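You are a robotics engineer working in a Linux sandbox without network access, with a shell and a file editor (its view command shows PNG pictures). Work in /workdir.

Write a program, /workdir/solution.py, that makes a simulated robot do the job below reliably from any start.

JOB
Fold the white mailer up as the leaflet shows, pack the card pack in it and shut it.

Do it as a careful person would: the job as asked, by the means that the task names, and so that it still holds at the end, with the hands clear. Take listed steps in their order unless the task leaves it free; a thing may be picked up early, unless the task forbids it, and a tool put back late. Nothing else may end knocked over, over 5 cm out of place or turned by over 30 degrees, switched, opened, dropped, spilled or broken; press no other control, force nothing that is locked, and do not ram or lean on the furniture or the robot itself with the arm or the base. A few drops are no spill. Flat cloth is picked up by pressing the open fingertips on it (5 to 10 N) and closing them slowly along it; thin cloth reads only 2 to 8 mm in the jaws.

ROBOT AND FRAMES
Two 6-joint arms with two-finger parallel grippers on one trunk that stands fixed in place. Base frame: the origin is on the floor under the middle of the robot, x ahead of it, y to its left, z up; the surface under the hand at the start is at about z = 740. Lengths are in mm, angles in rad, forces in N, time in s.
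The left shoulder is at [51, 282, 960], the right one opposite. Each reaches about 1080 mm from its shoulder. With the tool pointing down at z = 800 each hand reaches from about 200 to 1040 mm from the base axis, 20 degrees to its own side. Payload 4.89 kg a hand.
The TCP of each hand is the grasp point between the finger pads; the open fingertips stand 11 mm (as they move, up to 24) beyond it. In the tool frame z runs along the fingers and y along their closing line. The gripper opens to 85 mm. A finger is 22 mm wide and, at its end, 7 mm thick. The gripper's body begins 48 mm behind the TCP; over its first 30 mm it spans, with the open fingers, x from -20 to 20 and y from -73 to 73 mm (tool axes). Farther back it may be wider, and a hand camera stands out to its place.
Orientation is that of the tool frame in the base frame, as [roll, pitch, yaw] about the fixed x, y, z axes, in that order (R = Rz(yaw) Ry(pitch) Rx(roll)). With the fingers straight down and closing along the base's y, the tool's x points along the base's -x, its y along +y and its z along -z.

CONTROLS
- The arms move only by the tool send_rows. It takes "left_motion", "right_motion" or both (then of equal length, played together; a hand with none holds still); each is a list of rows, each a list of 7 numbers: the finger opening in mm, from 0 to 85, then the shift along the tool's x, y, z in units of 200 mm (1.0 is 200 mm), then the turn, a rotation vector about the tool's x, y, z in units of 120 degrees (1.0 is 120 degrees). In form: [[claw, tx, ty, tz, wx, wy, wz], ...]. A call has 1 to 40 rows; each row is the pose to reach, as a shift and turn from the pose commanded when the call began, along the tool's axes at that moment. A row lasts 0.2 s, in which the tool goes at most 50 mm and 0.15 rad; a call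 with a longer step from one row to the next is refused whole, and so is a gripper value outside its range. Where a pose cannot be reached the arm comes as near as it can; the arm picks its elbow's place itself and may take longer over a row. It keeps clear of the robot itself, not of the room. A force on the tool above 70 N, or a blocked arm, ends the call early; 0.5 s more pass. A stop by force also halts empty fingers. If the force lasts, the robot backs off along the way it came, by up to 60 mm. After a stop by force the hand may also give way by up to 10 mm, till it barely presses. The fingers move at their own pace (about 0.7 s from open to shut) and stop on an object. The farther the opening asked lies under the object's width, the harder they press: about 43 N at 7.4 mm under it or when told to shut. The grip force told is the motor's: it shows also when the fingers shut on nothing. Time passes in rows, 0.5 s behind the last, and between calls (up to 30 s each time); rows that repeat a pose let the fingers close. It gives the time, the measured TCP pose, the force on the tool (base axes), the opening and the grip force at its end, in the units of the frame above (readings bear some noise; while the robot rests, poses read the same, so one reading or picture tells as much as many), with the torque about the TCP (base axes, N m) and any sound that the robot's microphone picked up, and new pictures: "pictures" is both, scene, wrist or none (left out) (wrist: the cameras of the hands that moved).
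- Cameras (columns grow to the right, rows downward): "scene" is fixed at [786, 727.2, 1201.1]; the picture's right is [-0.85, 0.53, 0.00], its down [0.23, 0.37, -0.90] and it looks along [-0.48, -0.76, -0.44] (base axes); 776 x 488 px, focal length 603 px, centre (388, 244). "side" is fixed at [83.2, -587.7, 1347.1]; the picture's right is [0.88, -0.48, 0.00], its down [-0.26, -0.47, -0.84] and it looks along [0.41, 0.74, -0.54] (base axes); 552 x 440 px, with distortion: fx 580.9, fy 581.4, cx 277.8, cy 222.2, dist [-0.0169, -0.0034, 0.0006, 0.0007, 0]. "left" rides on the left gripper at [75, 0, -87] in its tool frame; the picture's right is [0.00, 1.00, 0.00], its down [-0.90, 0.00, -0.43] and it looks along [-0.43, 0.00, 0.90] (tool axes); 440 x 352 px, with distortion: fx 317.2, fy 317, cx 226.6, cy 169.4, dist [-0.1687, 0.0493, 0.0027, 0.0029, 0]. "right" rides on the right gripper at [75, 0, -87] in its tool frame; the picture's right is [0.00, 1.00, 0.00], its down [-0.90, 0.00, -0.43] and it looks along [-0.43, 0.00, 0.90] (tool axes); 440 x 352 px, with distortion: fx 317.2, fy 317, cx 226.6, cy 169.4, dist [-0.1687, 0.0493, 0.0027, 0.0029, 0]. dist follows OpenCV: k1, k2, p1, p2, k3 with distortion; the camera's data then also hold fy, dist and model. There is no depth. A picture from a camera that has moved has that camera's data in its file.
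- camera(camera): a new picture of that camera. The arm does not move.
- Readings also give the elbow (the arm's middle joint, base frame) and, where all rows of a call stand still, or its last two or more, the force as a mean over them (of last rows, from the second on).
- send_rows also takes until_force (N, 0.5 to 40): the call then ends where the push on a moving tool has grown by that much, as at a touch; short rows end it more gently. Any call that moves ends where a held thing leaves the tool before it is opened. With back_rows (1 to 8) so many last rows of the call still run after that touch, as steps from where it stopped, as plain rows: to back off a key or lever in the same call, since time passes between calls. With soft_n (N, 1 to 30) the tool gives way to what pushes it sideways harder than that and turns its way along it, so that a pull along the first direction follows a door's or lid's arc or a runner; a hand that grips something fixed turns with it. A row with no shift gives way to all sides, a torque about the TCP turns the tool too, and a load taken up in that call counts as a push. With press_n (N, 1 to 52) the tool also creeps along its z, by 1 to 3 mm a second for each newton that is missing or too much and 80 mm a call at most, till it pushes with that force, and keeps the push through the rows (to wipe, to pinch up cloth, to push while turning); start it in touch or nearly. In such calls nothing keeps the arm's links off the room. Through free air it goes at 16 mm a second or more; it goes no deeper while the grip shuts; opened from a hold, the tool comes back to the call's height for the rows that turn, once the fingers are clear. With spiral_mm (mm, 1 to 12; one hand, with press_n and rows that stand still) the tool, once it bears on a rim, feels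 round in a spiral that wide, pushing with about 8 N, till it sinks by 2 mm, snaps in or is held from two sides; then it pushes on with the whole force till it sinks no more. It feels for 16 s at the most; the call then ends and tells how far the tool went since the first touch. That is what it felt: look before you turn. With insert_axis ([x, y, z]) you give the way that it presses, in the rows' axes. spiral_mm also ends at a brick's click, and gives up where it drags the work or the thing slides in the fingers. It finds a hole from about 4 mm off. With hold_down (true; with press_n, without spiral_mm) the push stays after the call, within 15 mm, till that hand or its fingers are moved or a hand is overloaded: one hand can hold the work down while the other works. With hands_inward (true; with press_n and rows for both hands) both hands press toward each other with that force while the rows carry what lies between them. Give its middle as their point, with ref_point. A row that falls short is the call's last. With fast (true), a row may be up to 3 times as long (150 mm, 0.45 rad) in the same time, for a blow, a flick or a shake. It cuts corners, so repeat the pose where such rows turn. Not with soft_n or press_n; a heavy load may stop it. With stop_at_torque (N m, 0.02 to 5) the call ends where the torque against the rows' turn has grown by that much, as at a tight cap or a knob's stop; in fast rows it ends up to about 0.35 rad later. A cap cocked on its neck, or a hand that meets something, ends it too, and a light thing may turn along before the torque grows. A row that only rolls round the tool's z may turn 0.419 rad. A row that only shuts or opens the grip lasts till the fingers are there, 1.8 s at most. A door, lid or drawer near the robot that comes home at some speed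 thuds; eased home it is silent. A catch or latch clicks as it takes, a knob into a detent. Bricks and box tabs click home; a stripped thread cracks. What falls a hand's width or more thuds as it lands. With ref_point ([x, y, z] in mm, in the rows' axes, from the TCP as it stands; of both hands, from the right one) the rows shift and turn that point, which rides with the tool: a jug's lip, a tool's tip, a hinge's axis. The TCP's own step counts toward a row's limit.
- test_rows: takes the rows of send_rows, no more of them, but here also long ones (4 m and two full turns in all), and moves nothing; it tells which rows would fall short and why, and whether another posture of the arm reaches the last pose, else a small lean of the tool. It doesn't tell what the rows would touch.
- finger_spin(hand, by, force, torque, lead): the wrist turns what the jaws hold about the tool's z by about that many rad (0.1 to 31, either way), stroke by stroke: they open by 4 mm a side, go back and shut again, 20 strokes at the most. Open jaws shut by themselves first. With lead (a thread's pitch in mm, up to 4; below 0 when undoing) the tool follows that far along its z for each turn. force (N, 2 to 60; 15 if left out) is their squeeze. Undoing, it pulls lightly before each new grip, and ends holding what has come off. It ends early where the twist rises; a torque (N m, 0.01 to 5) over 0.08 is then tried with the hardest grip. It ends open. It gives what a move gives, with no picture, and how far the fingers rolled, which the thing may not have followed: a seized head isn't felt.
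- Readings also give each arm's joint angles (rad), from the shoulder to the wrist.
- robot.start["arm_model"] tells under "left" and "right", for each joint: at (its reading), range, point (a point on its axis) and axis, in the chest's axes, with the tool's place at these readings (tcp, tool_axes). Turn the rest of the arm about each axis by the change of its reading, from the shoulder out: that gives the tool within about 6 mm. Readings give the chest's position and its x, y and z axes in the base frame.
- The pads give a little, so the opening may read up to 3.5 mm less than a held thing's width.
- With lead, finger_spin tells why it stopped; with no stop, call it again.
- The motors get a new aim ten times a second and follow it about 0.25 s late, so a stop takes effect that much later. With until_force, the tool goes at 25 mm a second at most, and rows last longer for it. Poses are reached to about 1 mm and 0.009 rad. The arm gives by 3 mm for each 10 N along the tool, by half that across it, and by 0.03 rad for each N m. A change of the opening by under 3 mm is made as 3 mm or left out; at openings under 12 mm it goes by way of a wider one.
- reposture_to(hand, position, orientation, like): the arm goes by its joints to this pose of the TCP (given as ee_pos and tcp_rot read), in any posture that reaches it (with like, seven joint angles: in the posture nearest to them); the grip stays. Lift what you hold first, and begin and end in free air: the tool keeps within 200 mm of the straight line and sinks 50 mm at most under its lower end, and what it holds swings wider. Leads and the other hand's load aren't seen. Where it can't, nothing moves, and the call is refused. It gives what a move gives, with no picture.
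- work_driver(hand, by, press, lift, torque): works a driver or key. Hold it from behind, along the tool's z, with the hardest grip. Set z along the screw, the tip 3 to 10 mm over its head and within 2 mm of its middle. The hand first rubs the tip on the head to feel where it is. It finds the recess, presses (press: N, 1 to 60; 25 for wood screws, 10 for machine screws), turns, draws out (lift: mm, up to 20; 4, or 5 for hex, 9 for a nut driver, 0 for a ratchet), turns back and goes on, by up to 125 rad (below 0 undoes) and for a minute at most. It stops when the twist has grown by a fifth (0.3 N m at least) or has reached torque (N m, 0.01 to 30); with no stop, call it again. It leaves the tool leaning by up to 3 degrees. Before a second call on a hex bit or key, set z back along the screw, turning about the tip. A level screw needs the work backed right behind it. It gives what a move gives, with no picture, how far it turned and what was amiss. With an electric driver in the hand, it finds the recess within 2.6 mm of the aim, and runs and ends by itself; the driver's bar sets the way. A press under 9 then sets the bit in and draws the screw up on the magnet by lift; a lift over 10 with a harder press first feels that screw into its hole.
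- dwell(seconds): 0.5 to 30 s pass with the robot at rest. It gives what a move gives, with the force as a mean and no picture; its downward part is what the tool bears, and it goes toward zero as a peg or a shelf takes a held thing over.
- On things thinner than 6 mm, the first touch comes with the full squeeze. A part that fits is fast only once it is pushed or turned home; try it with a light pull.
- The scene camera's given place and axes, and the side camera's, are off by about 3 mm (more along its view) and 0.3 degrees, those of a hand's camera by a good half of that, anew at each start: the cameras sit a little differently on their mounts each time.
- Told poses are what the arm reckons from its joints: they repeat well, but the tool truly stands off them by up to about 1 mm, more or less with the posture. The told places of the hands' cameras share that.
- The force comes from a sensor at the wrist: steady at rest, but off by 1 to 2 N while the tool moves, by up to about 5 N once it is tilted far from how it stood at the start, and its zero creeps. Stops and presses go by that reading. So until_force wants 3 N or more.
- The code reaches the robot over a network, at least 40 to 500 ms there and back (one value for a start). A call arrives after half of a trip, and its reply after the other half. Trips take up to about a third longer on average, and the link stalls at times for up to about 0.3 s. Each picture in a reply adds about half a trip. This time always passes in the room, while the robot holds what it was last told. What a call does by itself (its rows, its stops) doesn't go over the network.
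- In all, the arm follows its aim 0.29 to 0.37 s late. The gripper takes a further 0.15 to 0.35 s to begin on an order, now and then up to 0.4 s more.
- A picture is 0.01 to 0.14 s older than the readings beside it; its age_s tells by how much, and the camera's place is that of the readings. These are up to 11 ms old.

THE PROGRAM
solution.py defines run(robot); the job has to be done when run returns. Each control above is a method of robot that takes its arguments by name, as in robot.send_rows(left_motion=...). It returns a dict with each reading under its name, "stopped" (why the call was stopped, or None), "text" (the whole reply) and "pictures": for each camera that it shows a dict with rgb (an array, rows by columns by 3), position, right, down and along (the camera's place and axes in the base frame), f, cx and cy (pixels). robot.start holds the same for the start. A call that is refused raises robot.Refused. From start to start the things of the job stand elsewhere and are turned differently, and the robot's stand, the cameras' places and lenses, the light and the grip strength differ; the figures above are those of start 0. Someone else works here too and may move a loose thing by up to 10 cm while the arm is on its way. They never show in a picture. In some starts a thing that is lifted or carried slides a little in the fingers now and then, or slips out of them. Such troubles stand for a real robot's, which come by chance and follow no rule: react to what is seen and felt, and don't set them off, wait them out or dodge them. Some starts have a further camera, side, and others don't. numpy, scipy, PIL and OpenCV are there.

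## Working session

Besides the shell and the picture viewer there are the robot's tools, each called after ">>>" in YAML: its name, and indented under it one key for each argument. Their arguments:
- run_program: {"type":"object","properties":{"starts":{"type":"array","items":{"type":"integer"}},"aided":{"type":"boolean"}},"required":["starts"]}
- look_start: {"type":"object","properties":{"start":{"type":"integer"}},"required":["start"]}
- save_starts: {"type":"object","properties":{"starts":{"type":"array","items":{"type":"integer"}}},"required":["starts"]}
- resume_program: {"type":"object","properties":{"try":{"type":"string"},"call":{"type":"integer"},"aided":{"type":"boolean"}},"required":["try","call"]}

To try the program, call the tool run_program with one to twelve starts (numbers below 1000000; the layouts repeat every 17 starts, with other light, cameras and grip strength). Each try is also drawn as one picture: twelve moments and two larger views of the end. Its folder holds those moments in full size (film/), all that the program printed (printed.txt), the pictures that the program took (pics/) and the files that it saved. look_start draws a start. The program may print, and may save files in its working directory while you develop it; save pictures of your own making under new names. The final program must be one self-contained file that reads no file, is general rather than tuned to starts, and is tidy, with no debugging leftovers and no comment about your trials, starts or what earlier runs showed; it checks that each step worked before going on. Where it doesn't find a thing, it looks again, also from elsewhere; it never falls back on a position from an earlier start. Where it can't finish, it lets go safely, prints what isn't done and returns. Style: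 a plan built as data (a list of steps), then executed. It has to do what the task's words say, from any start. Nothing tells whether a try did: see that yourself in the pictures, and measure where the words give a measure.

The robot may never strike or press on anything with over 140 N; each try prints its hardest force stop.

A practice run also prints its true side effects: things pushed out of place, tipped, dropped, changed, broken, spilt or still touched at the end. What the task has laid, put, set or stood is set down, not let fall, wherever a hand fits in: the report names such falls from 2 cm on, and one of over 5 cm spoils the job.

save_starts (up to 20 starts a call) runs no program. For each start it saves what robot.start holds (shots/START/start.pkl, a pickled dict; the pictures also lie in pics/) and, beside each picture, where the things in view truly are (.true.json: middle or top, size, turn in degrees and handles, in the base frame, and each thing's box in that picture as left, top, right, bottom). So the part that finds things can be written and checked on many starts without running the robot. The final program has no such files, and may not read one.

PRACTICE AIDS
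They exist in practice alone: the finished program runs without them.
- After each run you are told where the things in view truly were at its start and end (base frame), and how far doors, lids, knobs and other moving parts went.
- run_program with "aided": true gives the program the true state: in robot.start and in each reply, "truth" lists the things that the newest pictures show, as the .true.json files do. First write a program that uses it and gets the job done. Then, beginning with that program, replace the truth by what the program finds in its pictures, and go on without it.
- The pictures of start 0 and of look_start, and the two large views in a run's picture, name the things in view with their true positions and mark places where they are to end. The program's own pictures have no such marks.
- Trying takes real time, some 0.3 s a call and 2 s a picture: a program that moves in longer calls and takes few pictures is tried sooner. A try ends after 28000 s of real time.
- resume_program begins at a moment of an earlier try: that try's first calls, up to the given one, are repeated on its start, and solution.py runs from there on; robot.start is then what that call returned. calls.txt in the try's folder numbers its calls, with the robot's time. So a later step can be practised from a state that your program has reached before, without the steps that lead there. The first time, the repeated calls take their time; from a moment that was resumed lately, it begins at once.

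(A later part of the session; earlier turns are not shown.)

```bash
cd /workdir; ls; ls dev; cat dev/mk.sh; cat dev/p1_core.py
```

```text
__pycache__
dev
pics
runs
shots
solution.py
start0
tmp
aided.py
lib0.py
loc.py
mk.sh
mont.py
p1_core.py
p3_steps.py
p4_lid.py
sim.py
vis.py
#!/bin/bash
# usage: mk.sh < run-part
cd /workdir; cat dev/p1_core.py dev/p3_steps.py dev/p4_lid.py dev/aided.py - > solution.py; python3 -m py_compile solution.py
"""Folds the white mailer, packs the card pack in it and shuts the lid.

Motions are written in the mailer's own frame: origin under the middle of its base, u towards the
lid, v to the left, z up from the table.  Lengths are in mm, angles in degrees, forces in N.
"""
import re

import cv2
import numpy as np
from scipy.spatial.transform import Rotation

U, V, Z = np.eye(3)
LEFT, RIGHT = 1, -1
HAND = {LEFT: "left", RIGHT: "right"}
TABLE = 740.0
HALF = 0.75


class Trouble(Exception):
    """A step did not go as planned."""


# ---------------------------------------------------------------- geometry

def vec(*parts):
    return np.array(parts, float)


def unit(a):
    return np.asarray(a, float) / np.linalg.norm(a)


def cos(deg):
    return np.cos(np.radians(deg))


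def sin(deg):
    return np.sin(np.radians(deg))


def wrap(deg, period=360.0):
    return (deg + period / 2) % period - period / 2


def turn(axis, deg):
    return Rotation.from_rotvec(unit(axis) * np.radians(deg)).as_matrix()


def span(first, last, step):
    """Evenly spaced values from first to last, at most step apart."""
    return np.linspace(first, last, max(2, int(np.ceil(abs(last - first) / step)) + 1))


def attitude(camera, towards=U, lean=0.0):
    """Tool axes: fingers down, camera on the given side, the wrist then leant towards a direction."""
    x = unit(camera)
    return turn(np.cross(Z, towards), lean) @ np.column_stack([x, np.cross(-Z, x), -Z])


def tip_length(opening):
    """How far the fingertips stand beyond the TCP."""
    return np.interp(opening, [0, 20, 40, 55, 70, 85], [24.2, 24.1, 22.7, 20.3, 16.6, 11.2])


TOE = np.array([(a * x, b * y, z) for x, y, z in ((8.5, 6.5, 0), (11, 6.5, -2.5), (9, 12.5, -6))
                for a in (1, -1) for b in (1, -1)])


def toe_on(point, normal, axes):
    """Where the tip of the shut fingers is when they touch a face with this normal at this point."""
    corners = TOE @ axes.T
    depth = -corners @ normal
    weight = np.exp((depth - depth.max()) / 1.5)
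    contact = weight @ corners / weight.sum()
    return point - contact + normal * (depth.max() + contact @ normal)


class Site:
    """A frame that lies on the table."""

    def __init__(self, x, y, yaw):
        self.origin, self.yaw, self.axes = vec(x, y, TABLE), yaw, turn(Z, yaw)

    def point(self, p):
        return self.origin + np.asarray(p, float) @ self.axes.T

    def local(self, p):
        return (np.asarray(p, float) - self.origin) @ self.axes

    def pose(self, tip, axes, opening=0.0):
        """The TCP pose and opening that put the point midway between the fingertips at tip."""
        axes = self.axes @ axes
        return self.point(tip) - axes[:, 2] * tip_length(opening), axes, opening


# ---------------------------------------------------------------- arms

class Arms:
    """Sends lists of poses to the hands and keeps track of what was commanded and read."""

    def __init__(self, robot):
        self.robot, self.reply = robot, robot.start
        self.aim = {s: (*self.measured(s), float(np.clip(self.width(s), 0, 85))) for s in HAND}
        self.heard = ""

    def measured(self, side):
        name = HAND[side]
        return vec(*self.reply[name + "_ee_pos"]), Rotation.from_euler("xyz", self.reply[name + "_tcp_rot"]).as_matrix()

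    def width(self, side):
        return self.reply[HAND[side] + "_width"]

    def force(self, side):
        return vec(*self.reply[HAND[side] + "_contact_force"])

    def tip(self, side):
        place, axes = self.measured(side)
        return place + axes[:, 2] * tip_length(self.width(side))

    def resync(self, side):
        self.aim[side] = (*self.measured(side), self.aim[side][2])

    def _steps(self, side, poses, step):
        place, axes, _ = self.aim[side]
        out = []
        for goal, goal_axes, opening in poses:
            swing = Rotation.from_matrix(axes.T @ goal_axes).as_rotvec()
            n = max(1, int(np.ceil(max(np.linalg.norm(goal - place) / step, np.linalg.norm(swing) / 0.14))))
            out += [(place + (goal - place) * i / n, axes @ Rotation.from_rotvec(swing * i / n).as_matrix(), opening)
                    for i in range(1, n + 1)]
            place, axes = goal, goal_axes
        return out

    def _rows(self, side, poses):
        place, axes, _ = self.aim[side]
        return [[float(opening), *(axes.T @ (p - place) / 200).tolist(),
                 *(Rotation.from_matrix(axes.T @ r).as_rotvec(degrees=True) / 120).tolist()] for p, r, opening in poses]

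    def move(self, ways, step=40.0, **options):
        """Moves hands through poses, step mm a row.  True if a touch asked for by until_force ended it."""
        paths = {s: self._steps(s, poses, step) for s, poses in ways.items()}
        count = max(map(len, paths.values()))
        paths = {s: path + path[-1:] * (count - len(path)) for s, path in paths.items()}
        for first in range(0, count, 40):
            part = {s: path[first:first + 40] for s, path in paths.items()}
            self.reply = self.robot.send_rows(**{HAND[s] + "_motion": self._rows(s, part[s]) for s in part}, **options)
            self.heard += self.reply["text"]
            self.aim.update({s: part[s][-1] for s in part})
            stopped = self.reply["stopped"]
            short = [s for s in part if HAND[s] + " hand out of reach" in self.reply["text"]]
            for s in part if stopped else short:
                self.resync(s)
            if stopped and "held thing left" in stopped:
                done = first + int(re.search(r"row (\d+)", stopped).group(1)) - 1
                return self.move({s: path[done:] for s, path in paths.items()}, step, **options)
            if stopped and "as much as was asked" in stopped:
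                return True
            if stopped:
                raise Trouble("a move was stopped: " + stopped)
            if any(np.linalg.norm(self.aim[s][0] - part[s][-1][0]) > 4 for s in short):
                raise Trouble("a pose is out of reach")
        return False

    def grip(self, side, opening):
        self.move({side: [(*self.aim[side][:2], opening)]})
        return self.width(side)

    def press(self, side, newtons):
        """Presses straight down and keeps the push up until this hand moves again."""
        _, axes, opening = self.aim[side]
        self.reply = self.robot.send_rows(**{HAND[side] + "_motion": [[float(opening)] + [0.0] * 6] * 8}, press_n=newtons,
                                          hold_down=True, insert_axis=(axes.T @ -Z).tolist())
        self.resync(side)
        if self.force(side)[2] < 0.6 * newtons:
            raise Trouble("the hand found nothing to hold down")

    def wait(self, seconds):
        self.reply = self.robot.dwell(seconds=seconds)
```

```bash
cd /workdir; cat dev/p3_steps.py
```

```text
# ---------------------------------------------------------------- basic moves

UPRIGHT = attitude(-U)
CAMERA_MOUNT, CAMERA_TILT = vec(75, 0, -87), 25.4
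LOOKOUT = {LEFT: 103, RIGHT: 228}
NEAREST_FINGER = 238


def go(job, side, *poses, step=40.0, **options):
    """Moves one hand through poses (tip, axes[, opening]) given in the mailer's frame."""
    return job.arms.move({side: [job.site.pose(*pose) for pose in poses]}, step, **options)


def approach(job, side, *poses):
    """Moves one hand through free air; the next move is reckoned from where it then really is."""
    go(job, side, *poses, poses[-1]); job.drift(side)
    job.arms.resync(side)


def now(job, side):
    """The commanded tip, axes and opening of a hand in the mailer's frame."""
    place, axes, opening = job.arms.aim[side]
    return job.site.local(place + axes[:, 2] * tip_length(opening)), job.site.axes.T @ axes, opening


def shift(job, side, by, step=40.0):
    tip, axes, opening = now(job, side)
    go(job, side, (tip + by, axes, opening), step=step)


def aimed(target, bearing, tilt, distance):
    """The pose, fingers open, in which the hand's camera looks at target from this bearing and tilt."""
    away = vec(cos(bearing), sin(bearing), 0)
    axes = attitude(away, away, tilt - CAMERA_TILT)
    eye = target + distance * (away * sin(tilt) + Z * cos(tilt))
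    return eye - axes @ CAMERA_MOUNT + axes[:, 2] * tip_length(85), axes, 85


def park(job, *sides):
    """Takes hands up and out to their own sides, from where their cameras see the mailer."""
    ways = {}
    for side in sides:
        tip, axes, opening = now(job, side)
        lookout = aimed(vec(15, 0, 40), LOOKOUT[side] - job.site.yaw, 40, 380)
        way = [(vec(tip[0], tip[1], max(tip[2], 130)), axes, opening), lookout, lookout, lookout]
        ways[side] = [job.site.pose(*pose) for pose in way]
    job.arms.move(ways)
    for side in sides:
        job.drift(side); job.arms.resync(side)


def reach_in(job, side, tip, axes, opening, along=None):
    """Comes up to a pose from 100 mm back; the last stretch ends at any touch."""
    along = axes[:, 2] if along is None else along
    approach(job, side, (tip - 100 * along, axes, opening), (tip - 45 * along, axes, opening))
    if go(job, side, (tip, axes, opening), step=5, until_force=7):
        raise Trouble("something is in the hand's way")


def hold(job, side, at, axes, opening, newtons=35):
    """Pins the board to the table with two spread fingertips."""
    reach_in(job, side, vec(*at, 15), axes, opening, -Z)
    job.arms.press(side, newtons)
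    job.confirm(-side)


def pinch(job, side):
    if not 0.7 < job.arms.grip(side, 0) < 4:
        raise Trouble("the fingers did not shut on the board")


def flap_point(hinge, out, angle, reach):
    """A point on the outer face of a flap that is folded up by angle, and that face's normal."""
    normal = out * sin(angle) - Z * cos(angle)
    return hinge + HALF * Z + reach * (out * cos(angle) + Z * sin(angle)) + HALF * normal, normal


def touch_down(job, side, depth):
    """Lowers a hand gently until it bears on something, and gives the height of its tip there."""
    tip, axes, opening = now(job, side)
    if not go(job, side, (tip - depth * Z, axes, opening), step=2, until_force=4):
        raise Trouble("the hand touched nothing")
    return job.site.local(job.arms.tip(side))[2]


def lift_edge(job, side, hinge, out, length, axes, angle):
    """Raises a flap off the table: the side of the fingertip presses on its edge and carries it up."""
    start = hinge + out * (length + 14)
    approach(job, side, (start + 110 * Z, axes), (start + 7 * Z, axes))
    floor = touch_down(job, side, 14) + 0.2

    def at(a, r):
        return hinge + out * (6.5 + r * cos(a)) + Z * (floor + r * sin(a)), axes
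    radius = length - 2
    go(job, side, at(0, length + 7), at(0, radius), step=2)
    while (push := job.arms.force(side) @ job.site.axes @ out) < 6.3:
        radius -= np.clip((7.5 - push) / 1.7, 1, 3)
        if radius < length - 12:
            raise Trouble("the finger did not catch the edge")
        go(job, side, at(0, radius), step=2)
    go(job, side, *[at(a, radius) for a in span(0, angle, 4)], step=4)
    go(job, side, at(angle, length + 20), step=8)


def swing(job, side, hinge, out, axes, first, last, seconds=0.0):
    """Folds a raised 47 mm wall from angle first to angle last with the toe of an upright finger."""
    def at(a, back=0.0):
        if a < 85:
            tip = hinge + out * (11 - 2.0 + 47 * cos(a)) + Z * max(1.0, 47 * sin(a) - 12)
        else:
            tip = toe_on(*flap_point(hinge, out, a, 35), axes)
        return tip + out * back, axes
    clear = hinge + out * (47 + 11 + 8)
    approach(job, side, (clear + 70 * Z, axes), (clear + Z * at(first)[0][2], axes))
    go(job, side, *[at(a) for a in span(first, last, 5)], step=8)
    if seconds:
        job.arms.wait(seconds)
    go(job, side, *[at(a, 5) for a in span(last, 35, 8)], at(35, 18), step=20)


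# ---------------------------------------------------------------- folding steps

def over_base(job):
    """Tool axes for pinning the base: leaning away from the other hand, with the wrist mid-range."""
    bearing = np.clip(75 - job.site.yaw, 15, 105)
    towards = vec(cos(bearing), sin(bearing), 0)
    return attitude(-towards, towards, 35)


def make_room(job):
    """Slides the flat blank away from the robot if a finger could not stand at its front edge."""
    short = NEAREST_FINGER - job.site.point(vec(-112, -35, 0))[0]
    if short > 0:
        reach_in(job, LEFT, vec(10, 20, 14), over_base(job), 50, -Z)
        touch_down(job, LEFT, 16)
        shift(job, LEFT, -2 * Z); job.note('pressed')
        shift(job, LEFT, (short + 10) * job.site.axes[0], 5); job.note('slid')
        shift(job, LEFT, 20 * Z)
        park(job, LEFT)


def start_front(job):
    hold(job, LEFT, (18, 45), over_base(job), 50)
    hinge = vec(-51, -35, 0)
    lift_edge(job, RIGHT, hinge, -U, 47, attitude(-V), 40)
    swing(job, RIGHT, hinge, -U, UPRIGHT, 10, 112)
    park(job, LEFT, RIGHT)


def on_front(wall, reach=22.0, opening=0.0, flip=0.0):
    """The right hand's pose on the front wall at this slope, with the base flipped up about the back crease."""
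    tip = vec(51 - 102 * cos(flip), -25, HALF + 102 * sin(flip)) + reach * vec(-cos(wall), 0, sin(wall))
    return tip, turn(V, wall - 90) @ attitude(-V, -V, 15), opening


def take_front(job):
    """Pinches the half-raised front wall and gives the grip's distance from its crease."""
    wall = np.clip(job.angle["F"] + 20, 66, 90)
    reach_in(job, RIGHT, *on_front(wall, opening=50))
    pinch(job, RIGHT)
    shift(job, RIGHT, 3 * Z)
    return (touch_down(job, RIGHT, 16) - HALF) / sin(wall)


def carry(job):
    """Draws the blank by its front wall to where both hands can work round it."""
    first, last = job.site, job.work_site()
    if np.linalg.norm(last.origin - first.origin) > 12 or abs(first.yaw) > 4:
        take_front(job)
        tip, axes, _ = now(job, RIGHT)
        way = [Site(*(first.origin + k * (last.origin - first.origin))[:2], first.yaw * (1 - k)) for k in span(0, 1, 0.05)]
        place, *rest = job.arms.aim[LEFT]
        job.arms.move({RIGHT: [site.pose(tip + 1.5 * Z, axes) for site in way],
                       LEFT: [(place + site.origin - first.origin, *rest) for site in way]}, 12)
        job.site = last
        let_go(job, RIGHT, 50)
        park(job, LEFT, RIGHT)


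def crease_back(job, angle=151):
    """Holds the lid down, swings the base over the back wall by the front wall and brings it back."""
    towards = vec(cos(60), sin(60), 0)
    hold(job, LEFT, (182, 52), attitude(-towards, towards, 40), 0, 30)
    reach = take_front(job); print('reach', reach)

    def at(flip, wall):
        return on_front(wall, reach, flip=flip)
    go(job, RIGHT, *[at(a, np.interp(a, [0, 25, angle], [70, 84, 130])) for a in span(0, angle, 5)], step=12)
    job.arms.wait(10); job.note('over')
    go(job, RIGHT, *[at(a, np.interp(a, [25, angle], [84, 130])) for a in span(angle, 84, 5)], step=12)
    shift(job, LEFT, vec(0, 10, 25))
    go(job, LEFT, (vec(130, 250, 120), now(job, LEFT)[1]))
    go(job, RIGHT, *[at(a, 102) for a in span(84, 5, 5)], at(1, 110), at(1, 72), step=12)
    let_go(job, RIGHT, 50)
    park(job, LEFT, RIGHT)


def overbend_back(job, angle):
    """Presses the back wall far down over the base, so that it springs back no farther than upright."""
    axes, hinge = attitude(-V, U, 30), vec(51, 25, 0)

    def at(a, back=0.0):
        return toe_on(*flap_point(hinge, U, a, 35), axes) + back * U, axes
    behind = at(90, 58)[0]
    aside = behind + vec(0, -215, 50)
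    wide = (vec(-20, -230, 170), attitude(-V))
    approach(job, RIGHT, wide, (aside + 50 * Z, attitude(-V)), (aside, axes), (behind + 10 * Z, axes))
    go(job, RIGHT, *[at(a) for a in span(90, angle, 5)], step=8)
    job.arms.wait(12); job.note('over')
    go(job, RIGHT, *[at(a, 3) for a in span(angle, 90, 8)], (behind, axes), step=12)
    go(job, RIGHT, (aside, axes), (aside + 50 * Z, attitude(-V)), wide)


def crease_walls(job, back=170, front=150):
    hold(job, LEFT, (0, 156), attitude(-V, V, 40), 60)
    overbend_back(job, back)
    swing(job, RIGHT, vec(-51, 25, 0), -U, UPRIGHT, 20, front, 12)
    park(job, LEFT, RIGHT)


def hold_front(job, side, lean=22):
    """Pinches the front wall near one end, which holds the tray and leaves its other side free."""
    axes = turn(V, -1) @ attitude(side * V, side * V, lean)
    tip = vec(-51.3, side * 42, 17.75)
    reach_in(job, side, tip, axes, 34)
    pinch(job, side)
    shift(job, side, 2 * Z)
    touch_down(job, side, 12)
    job.confirm(-side)


def let_go(job, side, opening=34):
    job.arms.grip(side, opening)
    shift(job, side, -70 * now(job, side)[1][:, 2])


def fold_ear(job, side, end, angle=158):
    """Sweeps the ear at one end (-1 front, 1 back) of a side in past square, so that it stays there."""
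    axes = attitude(-U, side * V, 43)
    hinge = vec(end * 52.5, side * 83.4, 0)

    def at(a, back=0.0):
        normal = end * U * cos(a) + side * V * sin(a)
        reach = np.interp(a, [20, 80], [38, 32])
        tip = toe_on(hinge + reach * (side * V * cos(a) - end * U * sin(a)) + (HALF + back) * normal, normal, axes)
        return vec(tip[0], tip[1], 15), axes
    begin = -18 if end < 0 else -42
    first = at(begin, 5)[0]
    approach(job, side, (first + vec(0, side * 80, 70), axes), (first + vec(0, side * 20, 18), axes), (first, axes))
    go(job, side, *[at(a) for a in span(begin, angle, 8)], step=8)
    go(job, side, *[at(a, 3) for a in span(angle, 60, 10)], step=12)
    shift(job, side, vec(0, side * 80, 70))


def fold_ears(job, side):
    hold_front(job, -side)
    fold_ear(job, side, -1)
    fold_ear(job, side, 1)
    let_go(job, -side)
    park(job, LEFT, RIGHT)


def raise_side(job, side):
    """Tips the tray so that a finger gets under a side flap, and carries its edge up along a wide arc."""
    def at(a, radius):
        lean = np.interp(a, [30, 60], [35, 12])
        face = radius * vec(0, side * cos(a), sin(a)) + vec(-10, side * 85.8, 0)
        axes = attitude(-side * V, side * V, lean)
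        return face - 11 * axes[:, 0] + 15 * axes[:, 2], axes
    tip, axes, _ = level = now(job, -side)
    pivot, roll = vec(0, -side * 86.5, 0), turn(side * U, 7)
    go(job, -side, (pivot + roll @ (tip - pivot), roll @ axes), step=4)
    first, lifted = at(17, 118), at(27, 96)
    approach(job, side, (first[0] + 90 * Z, first[1]), first)
    go(job, side, at(17, 100), at(19, 96), at(23, 95), lifted, step=5)
    job.arms.move({-side: [job.site.pose(*level)], side: [job.site.pose(*at(29, 92))]}, step=3)
    go(job, side, *[at(a, np.interp(a, [29, 60, 92], [92, 88, 86])) for a in span(29, 92, 4)], step=7)
    go(job, side, at(75, 88), at(55, 95), at(45, 125), step=15)


def roll_side(job, side):
    """Stands the outer wall up with one finger while the other rolls the inner wall over and into its slot."""
    hold_front(job, -side)
    raise_side(job, side)

    def at(v, z, lean, opening):
        """The pose with the tip of the outer finger's pad at v, z."""
        tip = vec(-10, side * (v - opening / 2 * cos(lean)), z + opening / 2 * sin(lean))
        return tip, attitude(-U, side * V, lean), opening
    approach(job, side, at(205, 60, 50, 24), at(195, 20, 50, 24))
    go(job, side, at(152, 18, 50, 24), at(136, 22, 50, 36), at(120, 28, 50, 48), at(100, 31, 50, 48), at(85.5, 32, 50, 48), step=7)
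    go(job, side, at(85.5, 30, 38, 48), at(85.5, 27, 25, 45), at(85.5, 22, 12, 41), at(85.5, 14, 0, 36), at(85.5, 10, 0, 30),
       *[at(86, z, 0, opening) for opening, z in ((26, 12), (22, 14), (19, 16), (16, 18), (12, 21), (12, 23), (8, 25), (8, 27))],
       step=4); job.note('rolled')
    go(job, side, *[at(85.8, 25, 0, 5)] * 3, step=3)
    go(job, side, at(85.8, 8, 0, 5), step=2); job.note('stroked')
    job.arms.grip(side, 30)
    shift(job, side, 70 * Z)
    approach(job, side, (vec(0, side * 83, 56), UPRIGHT))
    touch_down(job, side, 14)
    shift(job, side, -3 * Z, 2); job.note('pressed')
    shift(job, side, 50 * Z)
    let_go(job, -side)
    park(job, LEFT, RIGHT)
```

```bash
cd /workdir; cat dev/p4_lid.py; cat dev/aided.py; tail -5 solution.py
```

```text
# ---------------------------------------------------------------- packing and shutting

LID_HINGE = vec(51, 0, 47.85)
LID, TUCK, WING_HINGE = 99.6, 41.8, 77.5


def pack_in(job):
    """Takes the pack across its width and sets it down in the middle of the tray."""
    hold_front(job, LEFT, 28)
    centre = job.site.local(job.pack.origin)
    along = job.site.axes.T @ job.pack.axes[:, 0]
    axes, ready = attitude(along if along[0] < 0 else -along), attitude(-V)
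    approach(job, RIGHT, (centre + 90 * Z, axes, 85), (centre + 30 * Z, axes, 85))
    job.arms.move({RIGHT: [(*job.site.pose(centre + 10 * Z, axes, 56)[:2], 85)]}, 8)
    width = job.arms.grip(RIGHT, 46); job.note('gripped')
    if not 50 < width < 60:
        raise Trouble("the pack is not between the fingers")
    beside = vec(-30, -160, 28)
    go(job, RIGHT, (centre + 28 * Z, axes, 46), step=10)
    go(job, RIGHT, (vec(centre[0], centre[1], 28), ready, 46), (beside, ready, 46), step=25)
    go(job, RIGHT, (vec(-30, -160, 72), ready, 46), (vec(-30, -8, 72), ready, 46), step=25)
    go(job, RIGHT, (vec(0, -8, 72), ready, 46), (vec(0, -8, 22), ready, 46), step=8)
    print('down', touch_down(job, RIGHT, 16))
    job.arms.grip(RIGHT, 64); job.note('released')
    go(job, RIGHT, (vec(0, -8, 62), ready, 64), (vec(-40, -8, 75), ready, 64), step=10)
    let_go(job, LEFT, 14)
    park(job, LEFT, RIGHT)


def sideways(side):
    return attitude(side * V, side * V, 60)


def hold_lid(job, side):
    """Pinches the upright lid through a wing that is still flat."""
    axes, tip = sideways(side), vec(51, side * 58, 102)
    go(job, side, (tip - 130 * axes[:, 2], axes, 70))
    reach_in(job, side, tip, axes, 70)
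    pinch(job, side)
    job.confirm(-side)


def fold_tuck(job, angle=132):
    hinge = LID_HINGE + vec(0, -10, LID)

    def at(a, back=0.0):
        normal = U * cos(a) + Z * sin(a)
        return toe_on(hinge + 30 * (Z * cos(a) - U * sin(a)) + (HALF + back) * normal, normal, UPRIGHT), UPRIGHT
    first = at(0, 12)[0]
    approach(job, RIGHT, (vec(first[0], first[1], 230), UPRIGHT), (first, UPRIGHT))
    go(job, RIGHT, *[at(a) for a in span(0, angle, 8)], step=8); job.note('tuck')
    go(job, RIGHT, *[at(a, 3) for a in span(angle, 60, 10)], step=12)
    go(job, RIGHT, (vec(0, -40, 220), UPRIGHT), (vec(30, -220, 220), UPRIGHT))


def fold_wing(job, side, gap):
    """Sweeps a wing in with the front finger, then squeezes it against the lid until the jaws are gap apart."""
    axes, opening = sideways(side), 70

    def at(v, ahead, opening=opening):
        """The pose with the tip of the front finger's pad at v and so far ahead of the lid."""
        return vec(51 - ahead + opening / 2, side * v, 100), axes, opening
    first = at(98, -26)
    approach(job, side, (first[0] - 70 * axes[:, 2], axes, opening), first)
    go(job, side, at(98, -10), at(98, 5), at(92, 17), at(82, 24), at(68, 26), at(56, 24), at(46, 22), step=6)
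    go(job, side, at(44, 26, 52), at(40, gap / 2, gap), step=6)
    job.arms.grip(side, gap); job.note('squeezed')


def leave_wing(job, side):
    axes = sideways(side)
    go(job, side, (vec(40, side * 44, 100), axes, 40), (vec(30, side * 50, 103), axes, 62), step=5)
    shift(job, side, -110 * axes[:, 2], 15)


def fold_lid_flaps(job):
    hold_lid(job, LEFT)
    fold_tuck(job)
    fold_wing(job, RIGHT, 0)
    let_go(job, LEFT, 20)
    fold_wing(job, LEFT, 8)
    leave_wing(job, LEFT)
    leave_wing(job, RIGHT)
    park(job, LEFT, RIGHT)


def on_lid(slope, reach):
    """A point on the outer face of the lid while that stands at this slope."""
    return LID_HINGE + reach * vec(-cos(slope), 0, sin(slope)) + HALF * vec(sin(slope), 0, cos(slope))


def crease_lid(job):
    """Draws the lid down by its top corner; pushing it from behind would only slide the tray."""
    axes = attitude(-V)

    def at(slope):
        return on_lid(slope, LID) + vec(np.interp(slope, [50, 90], [2, -2]), 0, 0.5), axes
    first = at(90)[0]
    approach(job, RIGHT, (first + vec(0, -20, 70), axes), (first + 14 * Z, axes))
    go(job, RIGHT, *[at(slope) for slope in span(90, 30, 3)], step=3); job.note('creased')
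    go(job, RIGHT, *[(on_lid(slope, LID) + 5 * Z, axes) for slope in span(30, 70, 8)], (vec(10, 0, 175), axes), step=12)
    park(job, LEFT, RIGHT)


def shut_lid(job):
    """The rear fingertip lowers the lid while the front pad keeps the tuck flap inside the front wall."""
    def at(slope, reach, opening, tilt=6):
        axes = attitude(-V, -U, tilt)
        return on_lid(slope, reach) - vec(cos(tilt), 0, sin(tilt)) * opening / 2, axes, opening
    behind = attitude(V, vec(cos(50), sin(50), 0), 45)
    stop = toe_on(vec(50, 5, 38), U, behind)
    approach(job, RIGHT, (vec(-10, 0, 200), attitude(-V), 78), at(72, 84, 78))
    go(job, RIGHT, at(60, 80, 78), at(50, 72, 78), at(42, 62, 78), step=4); job.note('half')
    approach(job, LEFT, (vec(60, 200, 120), behind), (stop + vec(25, 110, 40), behind), (stop + vec(14, 0, 0), behind))
    go(job, LEFT, (stop, behind), step=4); job.note('backed')
    go(job, RIGHT, at(39, 55, 68), at(38, 50, 62), at(36, 45, 56), at(36, 45, 56), step=3); job.note('in')
    go(job, RIGHT, at(30, 41, 56), at(24, 39, 56), step=2); job.note('24')
    go(job, RIGHT, at(19, 40.5, 56), at(12, 43, 56), step=2); job.note('12')
    go(job, RIGHT, at(11, 43, 70, 3), at(11, 43, 70, 3), step=4)
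    go(job, RIGHT, at(-2, 43, 70, 0), step=2); job.note('down')
    shift(job, RIGHT, vec(-10, 0, 50), 10); job.note('free')
    go(job, RIGHT, (vec(-30, 0, 75), attitude(-V)))
    go(job, RIGHT, (vec(-30, 0, 47), attitude(-V)), step=4, until_force=8); job.note('shut')
    shift(job, RIGHT, 50 * Z, 10)
    go(job, LEFT, (stop + vec(15, 0, 0), behind), (stop + vec(25, 110, 40), behind))
    park(job, LEFT, RIGHT)


import pickle
SHORT={'front wall':'F','back wall':'B','lid':'Lid','tuck flap':'T','left lid wing':'lW','right lid wing':'rW','left front ear':'lfe','right front ear':'rfe','left back ear':'lbe','right back ear':'rbe','left outer wall':'lO','right outer wall':'rO','left wall top':'lT','right wall top':'rT','left inner wall':'lI','right inner wall':'rI'}
def truth(r):
    t=r.get('truth',[]); t=t if isinstance(t,list) else t['things']
    return {x['name'].replace('white mailer ',''):x for x in t}
class Job:
    def __init__(s,robot): s.robot=robot; s.arms=Arms(robot); s.angle={n:0 for n in SHORT.values()}; s.site=None; s.n=0; s.first=None; s.up=False; s.dr=[]; s.dbg='side' if 'side' in robot.start['pictures'] else 'scene'
    def see(s,tag,cams):
        T={}; pics={}; s.n+=1
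        for c in cams:
            r=s.robot.camera(camera=c); T.update(truth(r)); pics[c]=r['pictures'][c]
        cv2.imwrite(f'n{s.n:02d}_{tag}.png',np.hstack([p['rgb'][:,:,::-1] for p in pics.values()]))
        pickle.dump(dict(tag=tag,pics=pics,truth=T,reply={k:v for k,v in s.arms.reply.items() if k not in('pictures','truth')}),open(f'd{s.n:02d}_{tag}.pkl','wb'))
        m=T.get('white mailer',{})
        s.angle.update({SHORT[n]:T[n]['now'] for n in SHORT if n in T})
        snd=[l for l in s.arms.heard.split('\n') if l.strip() and not re.match(r'(t:|left_|right_|chest|left joints|right joints)',l)]; snd=[l[:110] for l in dict.fromkeys(snd) if 'as much as was asked' not in l and 'held thing left' not in l]; s.arms.heard=''
        print(f"[{s.n} {tag}] t={s.arms.reply['t']:.0f}",m.get('centre'),wrap(m.get('yaw',0)+90),' '.join(f"{SHORT[n]}={T[n]['now']:.0f}" for n in SHORT if n in T and abs(T[n]['now'])>=1.5),'F',*[s.arms.force(h).round().astype(int) for h in HAND],'w',*[round(s.arms.width(h),1) for h in HAND],*snd)
        if s.dr: print('    drift',*s.dr); s.dr=[]
        return T
    def drift(s,h): s.dr.append(HAND[h][0]+str((s.arms.measured(h)[0]-s.arms.aim[h][0]).round(1)).replace('  ',' '))
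    def note(s,t): s.see(t,[s.dbg])
    def confirm(s,side): s.see('confirm',[HAND[side]])
    def look(s,tag='look',cams=('left','right')):
        T=s.see(tag,cams); m=T['white mailer']; yaw=m['yaw']+90
        if 'front wall' in T: a=T['front wall']['axis']; y2=np.degrees(np.arctan2(-a[0],a[1])); yaw=(yaw+y2)/2 if abs(wrap(y2-yaw))<2 else yaw
        if 'card pack' in T: s.pack=Site(*T['card pack']['centre'][:2],T['card pack']['yaw'])
        s.site=Site(m['centre'][0],m['centre'][1],wrap(yaw)); s.first=s.first or s.site
    def work_site(s):
        far=s.first.point([(239,60,0),(239,-60,0),(179,116,0),(179,-116,0),(46,183,0),(46,-183,0)])[:,0].max()
        ymax=s.pack.point([(46,28,0),(46,-28,0),(-46,28,0),(-46,-28,0)])[:,1].max()
        return Site(426 if s.up else np.clip(far-242,352,426),max(120,ymax+240),0)
def survey(job):
    table=Site(0,0,0)
    job.arms.move({h:[table.pose(*aimed(vec(410,y,0),180,0,440))]*4 for h,y in((LEFT,180),(RIGHT,-140))})
    job.look('survey',('left','right','scene')[:2])
    park(job,LEFT,RIGHT)
def play(robot,steps):
    job=Job(robot)
    if steps[0][0] is not survey: job.look()
    for f,*a in steps:
        try: f(job,*a)
        except Trouble as e: print('TROUBLE',f.__name__,e); job.note('trouble'); return job
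        job.look(f.__name__)
        if f is crease_back: job.up=True
    return job
ALL=[(survey,),(make_room,),(make_room,),(start_front,),(carry,),(crease_back,),(carry,),(crease_walls,),(fold_ears,RIGHT),(fold_ears,LEFT),(roll_side,RIGHT),(roll_side,LEFT),(pack_in,),(fold_lid_flaps,),(crease_lid,),(shut_lid,)]
        if f is crease_back: job.up=True
    return job
ALL=[(survey,),(make_room,),(make_room,),(start_front,),(carry,),(crease_back,),(carry,),(crease_walls,),(fold_ears,RIGHT),(fold_ears,LEFT),(roll_side,RIGHT),(roll_side,LEFT),(pack_in,),(fold_lid_flaps,),(crease_lid,),(shut_lid,)]
def run(robot):
    play(robot,[(shut_lid,)])
```

>>> resume_program:
  try: "045_start14"
  call: 248
  aided: true

```text
start 14: the program ran to its end; ended at 628 s after 28 calls; force stops 0; side effects: none; picture: runs/046_start14/film.png
truly, at the start (base frame, mm): white mailer middle [371.0, 117.0, 741.0], turned -30.0 degrees; card pack middle [386.0, -132.0, 752.0], turned -51.0 degrees; white mailer inside top [373.0, 121.0, 742.0], turned -30.0 degrees; mailer leaflet middle [748.0, 193.0, 873.0], turned -101.0 degrees; white mailer right inner wall middle [511.0, 38.0, 741.0], turned to 0.0 degrees (shut 90.0, open 0.0); white mailer right front ear middle [427.0, 2.0, 741.0], turned to -0.0 degrees (shut 90.0, open 0.0); white mailer tuck flap middle [480.0, 307.0, 741.0], turned to -0.0 degrees (shut 90.0, open 0.0); white mailer right wall top middle [489.0, 50.0, 741.0], turned to -0.0 degrees (shut 90.0, open 0.0); white mailer right outer wall middle [467.0, 63.0, 741.0], turned to -0.0 degrees (shut 90.0, open 0.0); white mailer right lid wing middle [528.0, 201.0, 741.0], turned to 0.0 degrees (shut 90.0, open 0.0); white mailer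 lid middle [445.0, 246.0, 741.0], turned to -0.0 degrees (shut 90.0, open 0.0); white mailer right back ear middle [499.0, 128.0, 741.0], turned to 0.0 degrees (shut 90.0, open 0.0); white mailer front wall middle [335.0, 53.0, 741.0], turned to 0.0 degrees (shut 90.0, open 0.0); white mailer left lid wing middle [364.0, 294.0, 741.0], turned to 0.0 degrees (shut 90.0, open 0.0); white mailer back wall middle [408.0, 182.0, 741.0], turned to -0.0 degrees (shut 90.0, open 0.0)
truly, at the end (base frame, mm): white mailer middle [423.0, 165.0, 741.0], turned -88.0 degrees; white mailer inside top [427.0, 165.0, 742.0], turned -88.0 degrees; white mailer left wall top middle [420.0, 248.0, 788.0], turned to 89.8 degrees (shut 90.0, open 0.0); white mailer right wall top middle [426.0, 81.0, 788.0], turned to 87.0 degrees (shut 90.0, open 0.0); white mailer left lid wing middle [419.0, 240.0, 770.0], turned to 96.1 degrees (shut 90.0, open 0.0); white mailer left outer wall middle [420.0, 251.0, 765.0], turned to 89.4 degrees (shut 90.0, open 0.0); white mailer left inner wall middle [420.0, 246.0, 765.0], turned to 89.4 degrees (shut 90.0, open 0.0); white mailer right front ear middle [397.0, 80.0, 763.0], turned to 89.4 degrees (shut 90.0, open 0.0); white mailer left front ear middle [391.0, 247.0, 763.0], turned to 89.4 degrees (shut 90.0, open 0.0); white mailer right lid wing middle [424.0, 91.0, 770.0], turned to 103.2 degrees (shut 90.0, open 0.0); white mailer left back ear middle [449.0, 249.0, 762.0], turned to 89.4 degrees (shut 90.0, open 0.0); white mailer right inner wall middle [426.0, 84.0, 765.0], turned to 92.1 degrees (shut 90.0, open 0.0); white mailer right outer wall middle [426.0, 79.0, 765.0], turned to 89.4 degrees (shut 90.0, open 0.0); white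 mailer lid middle [423.0, 165.0, 787.0], turned to 89.9 degrees (shut 90.0, open 0.0); white mailer tuck flap middle [374.0, 163.0, 766.0], turned to 89.6 degrees (shut 90.0, open 0.0); white mailer front wall middle [372.0, 163.0, 764.0], turned to 89.3 degrees (shut 90.0, open 0.0)
truly, parts that move: white mailer right inner wall turns from 90 (shut) to 0 (open) degrees: 0 at the start, 0 to 106.7 on the way, 92.1 at the end; white mailer right front ear turns from 90 (shut) to 0 (open) degrees: -0 at the start, -25.4 to 158.4 on the way, 89.4 at the end; white mailer tuck flap turns from 90 (shut) to 0 (open) degrees: -0 at the start, -0.2 to 133.9 on the way, 89.6 at the end; white mailer right wall top turns from 90 (shut) to 0 (open) degrees: -0 at the start, -0 to 88 on the way, 87 at the end; white mailer right outer wall turns from 90 (shut) to 0 (open) degrees: -0 at the start, -3.4 to 90.5 on the way, 89.4 at the end; white mailer right lid wing turns from 90 (shut) to 0 (open) degrees: 0 at the start, 0 to 172.1 on the way, 103.2 at the end; white mailer lid turns from 90 (shut) to 0 (open) degrees: -0 at the start, -8.4 to 89.9 on the way, 89.9 at the end; white mailer right back ear turns from 90 (shut) to 0 (open) degrees: 0 at the start, -64.7 to 161 on the way, 89.4 at the end
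[1 look] t=587 [427.0, 164.0, 741.0] 2.0 Lid=29 T=70 lW=96 rW=103 lfe=89 rfe=89 lbe=89 lO=89 rO=89 lT=90 rT=87 lI=89 rI=92 F [ 0 -1 -1] [0 0 1] w 85.2 85.2
[2 half] t=594 [427.0, 164.0, 741.0] 2.0 F=90 B=91 Lid=45 T=70 lW=96 rW=103 lfe=89 rfe=89 rO=89 lT=90 rT=87 lI=89 rI=92 F [-1 -1 -1] [1 0 3] w 85.2 78.5
    drift r[0.2 0. 0.1]
[3 backed] t=599 [424.0, 164.0, 741.0] 2.0 F=90 B=91 Lid=43 T=70 lW=96 rW=103 lfe=89 lbe=89 rbe=89 lO=89 lT=90 rT=87 lI=89 F [-4 -1  0] [1 0 1] w 0.0 78.5
    drift l[ 0.9 1.3 -0.5]
[4 in] t=603 [424.0, 164.0, 744.0] 2.0 F=90 B=90 Lid=44 T=94 lW=96 rW=103 lbe=89 rbe=89 lO=89 lT=90 rT=87 lI=89 rI=92 F [-3 -1  1] [-1 -1 22] w 0.0 59.5
[5 24] t=607 [427.0, 165.0, 741.0] 2.0 F=90 B=91 Lid=62 T=115 lW=96 rW=103 lfe=89 rfe=89 lbe=89 lT=90 rT=87 lI=89 rI=92 F [-4 -1  0] [-1  0  6] w 0.0 55.7
[6 12] t=610 [425.0, 165.0, 741.0] 2.0 F=90 B=92 Lid=71 T=113 lW=96 rW=103 lfe=89 rfe=89 lbe=89 lT=90 rT=87 lI=89 rI=92 F [-4 -1  0] [ 2 -1  5] w 0.0 55.9
[7 down] t=613 [423.0, 165.0, 741.0] 2.0 F=89 B=91 Lid=90 T=90 lW=96 rW=103 lfe=89 rfe=89 lbe=89 lT=90 rT=87 lI=89 rI=92 F [-4 -1  0] [0 0 3] w 0.0 70.1
[8 free] t=616 [423.0, 165.0, 741.0] 2.0 F=89 B=91 Lid=90 T=90 lW=96 rW=103 lbe=89 rbe=89 lO=89 lT=90 rT=87 lI=89 rI=92 F [-4 -1  0] [1 0 1] w 0.0 70.1
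[9 shut] t=620 [423.0, 165.0, 741.0] 2.0 F=89 B=91 Lid=90 T=90 lW=96 rW=103 lfe=89 rfe=89 lbe=89 lT=90 rT=87 lI=89 rI=92 F [-4 -1  1] [1 0 2] w 0.0 0.0
[10 shut_lid] t=627 [423.0, 165.0, 741.0] 2.0 F=89 Lid=90 T=90 lW=96 rW=103 lfe=89 rfe=89 lbe=89 lO=89 rO=89 lT=90 rT=87 lI=89 rI=92 F [-1 -1  0] [0 0 1] w 85.2 85.2
    drift l[-0.8 -0.5 -0. ] r[ 0.4 0.1 -0.4]
```

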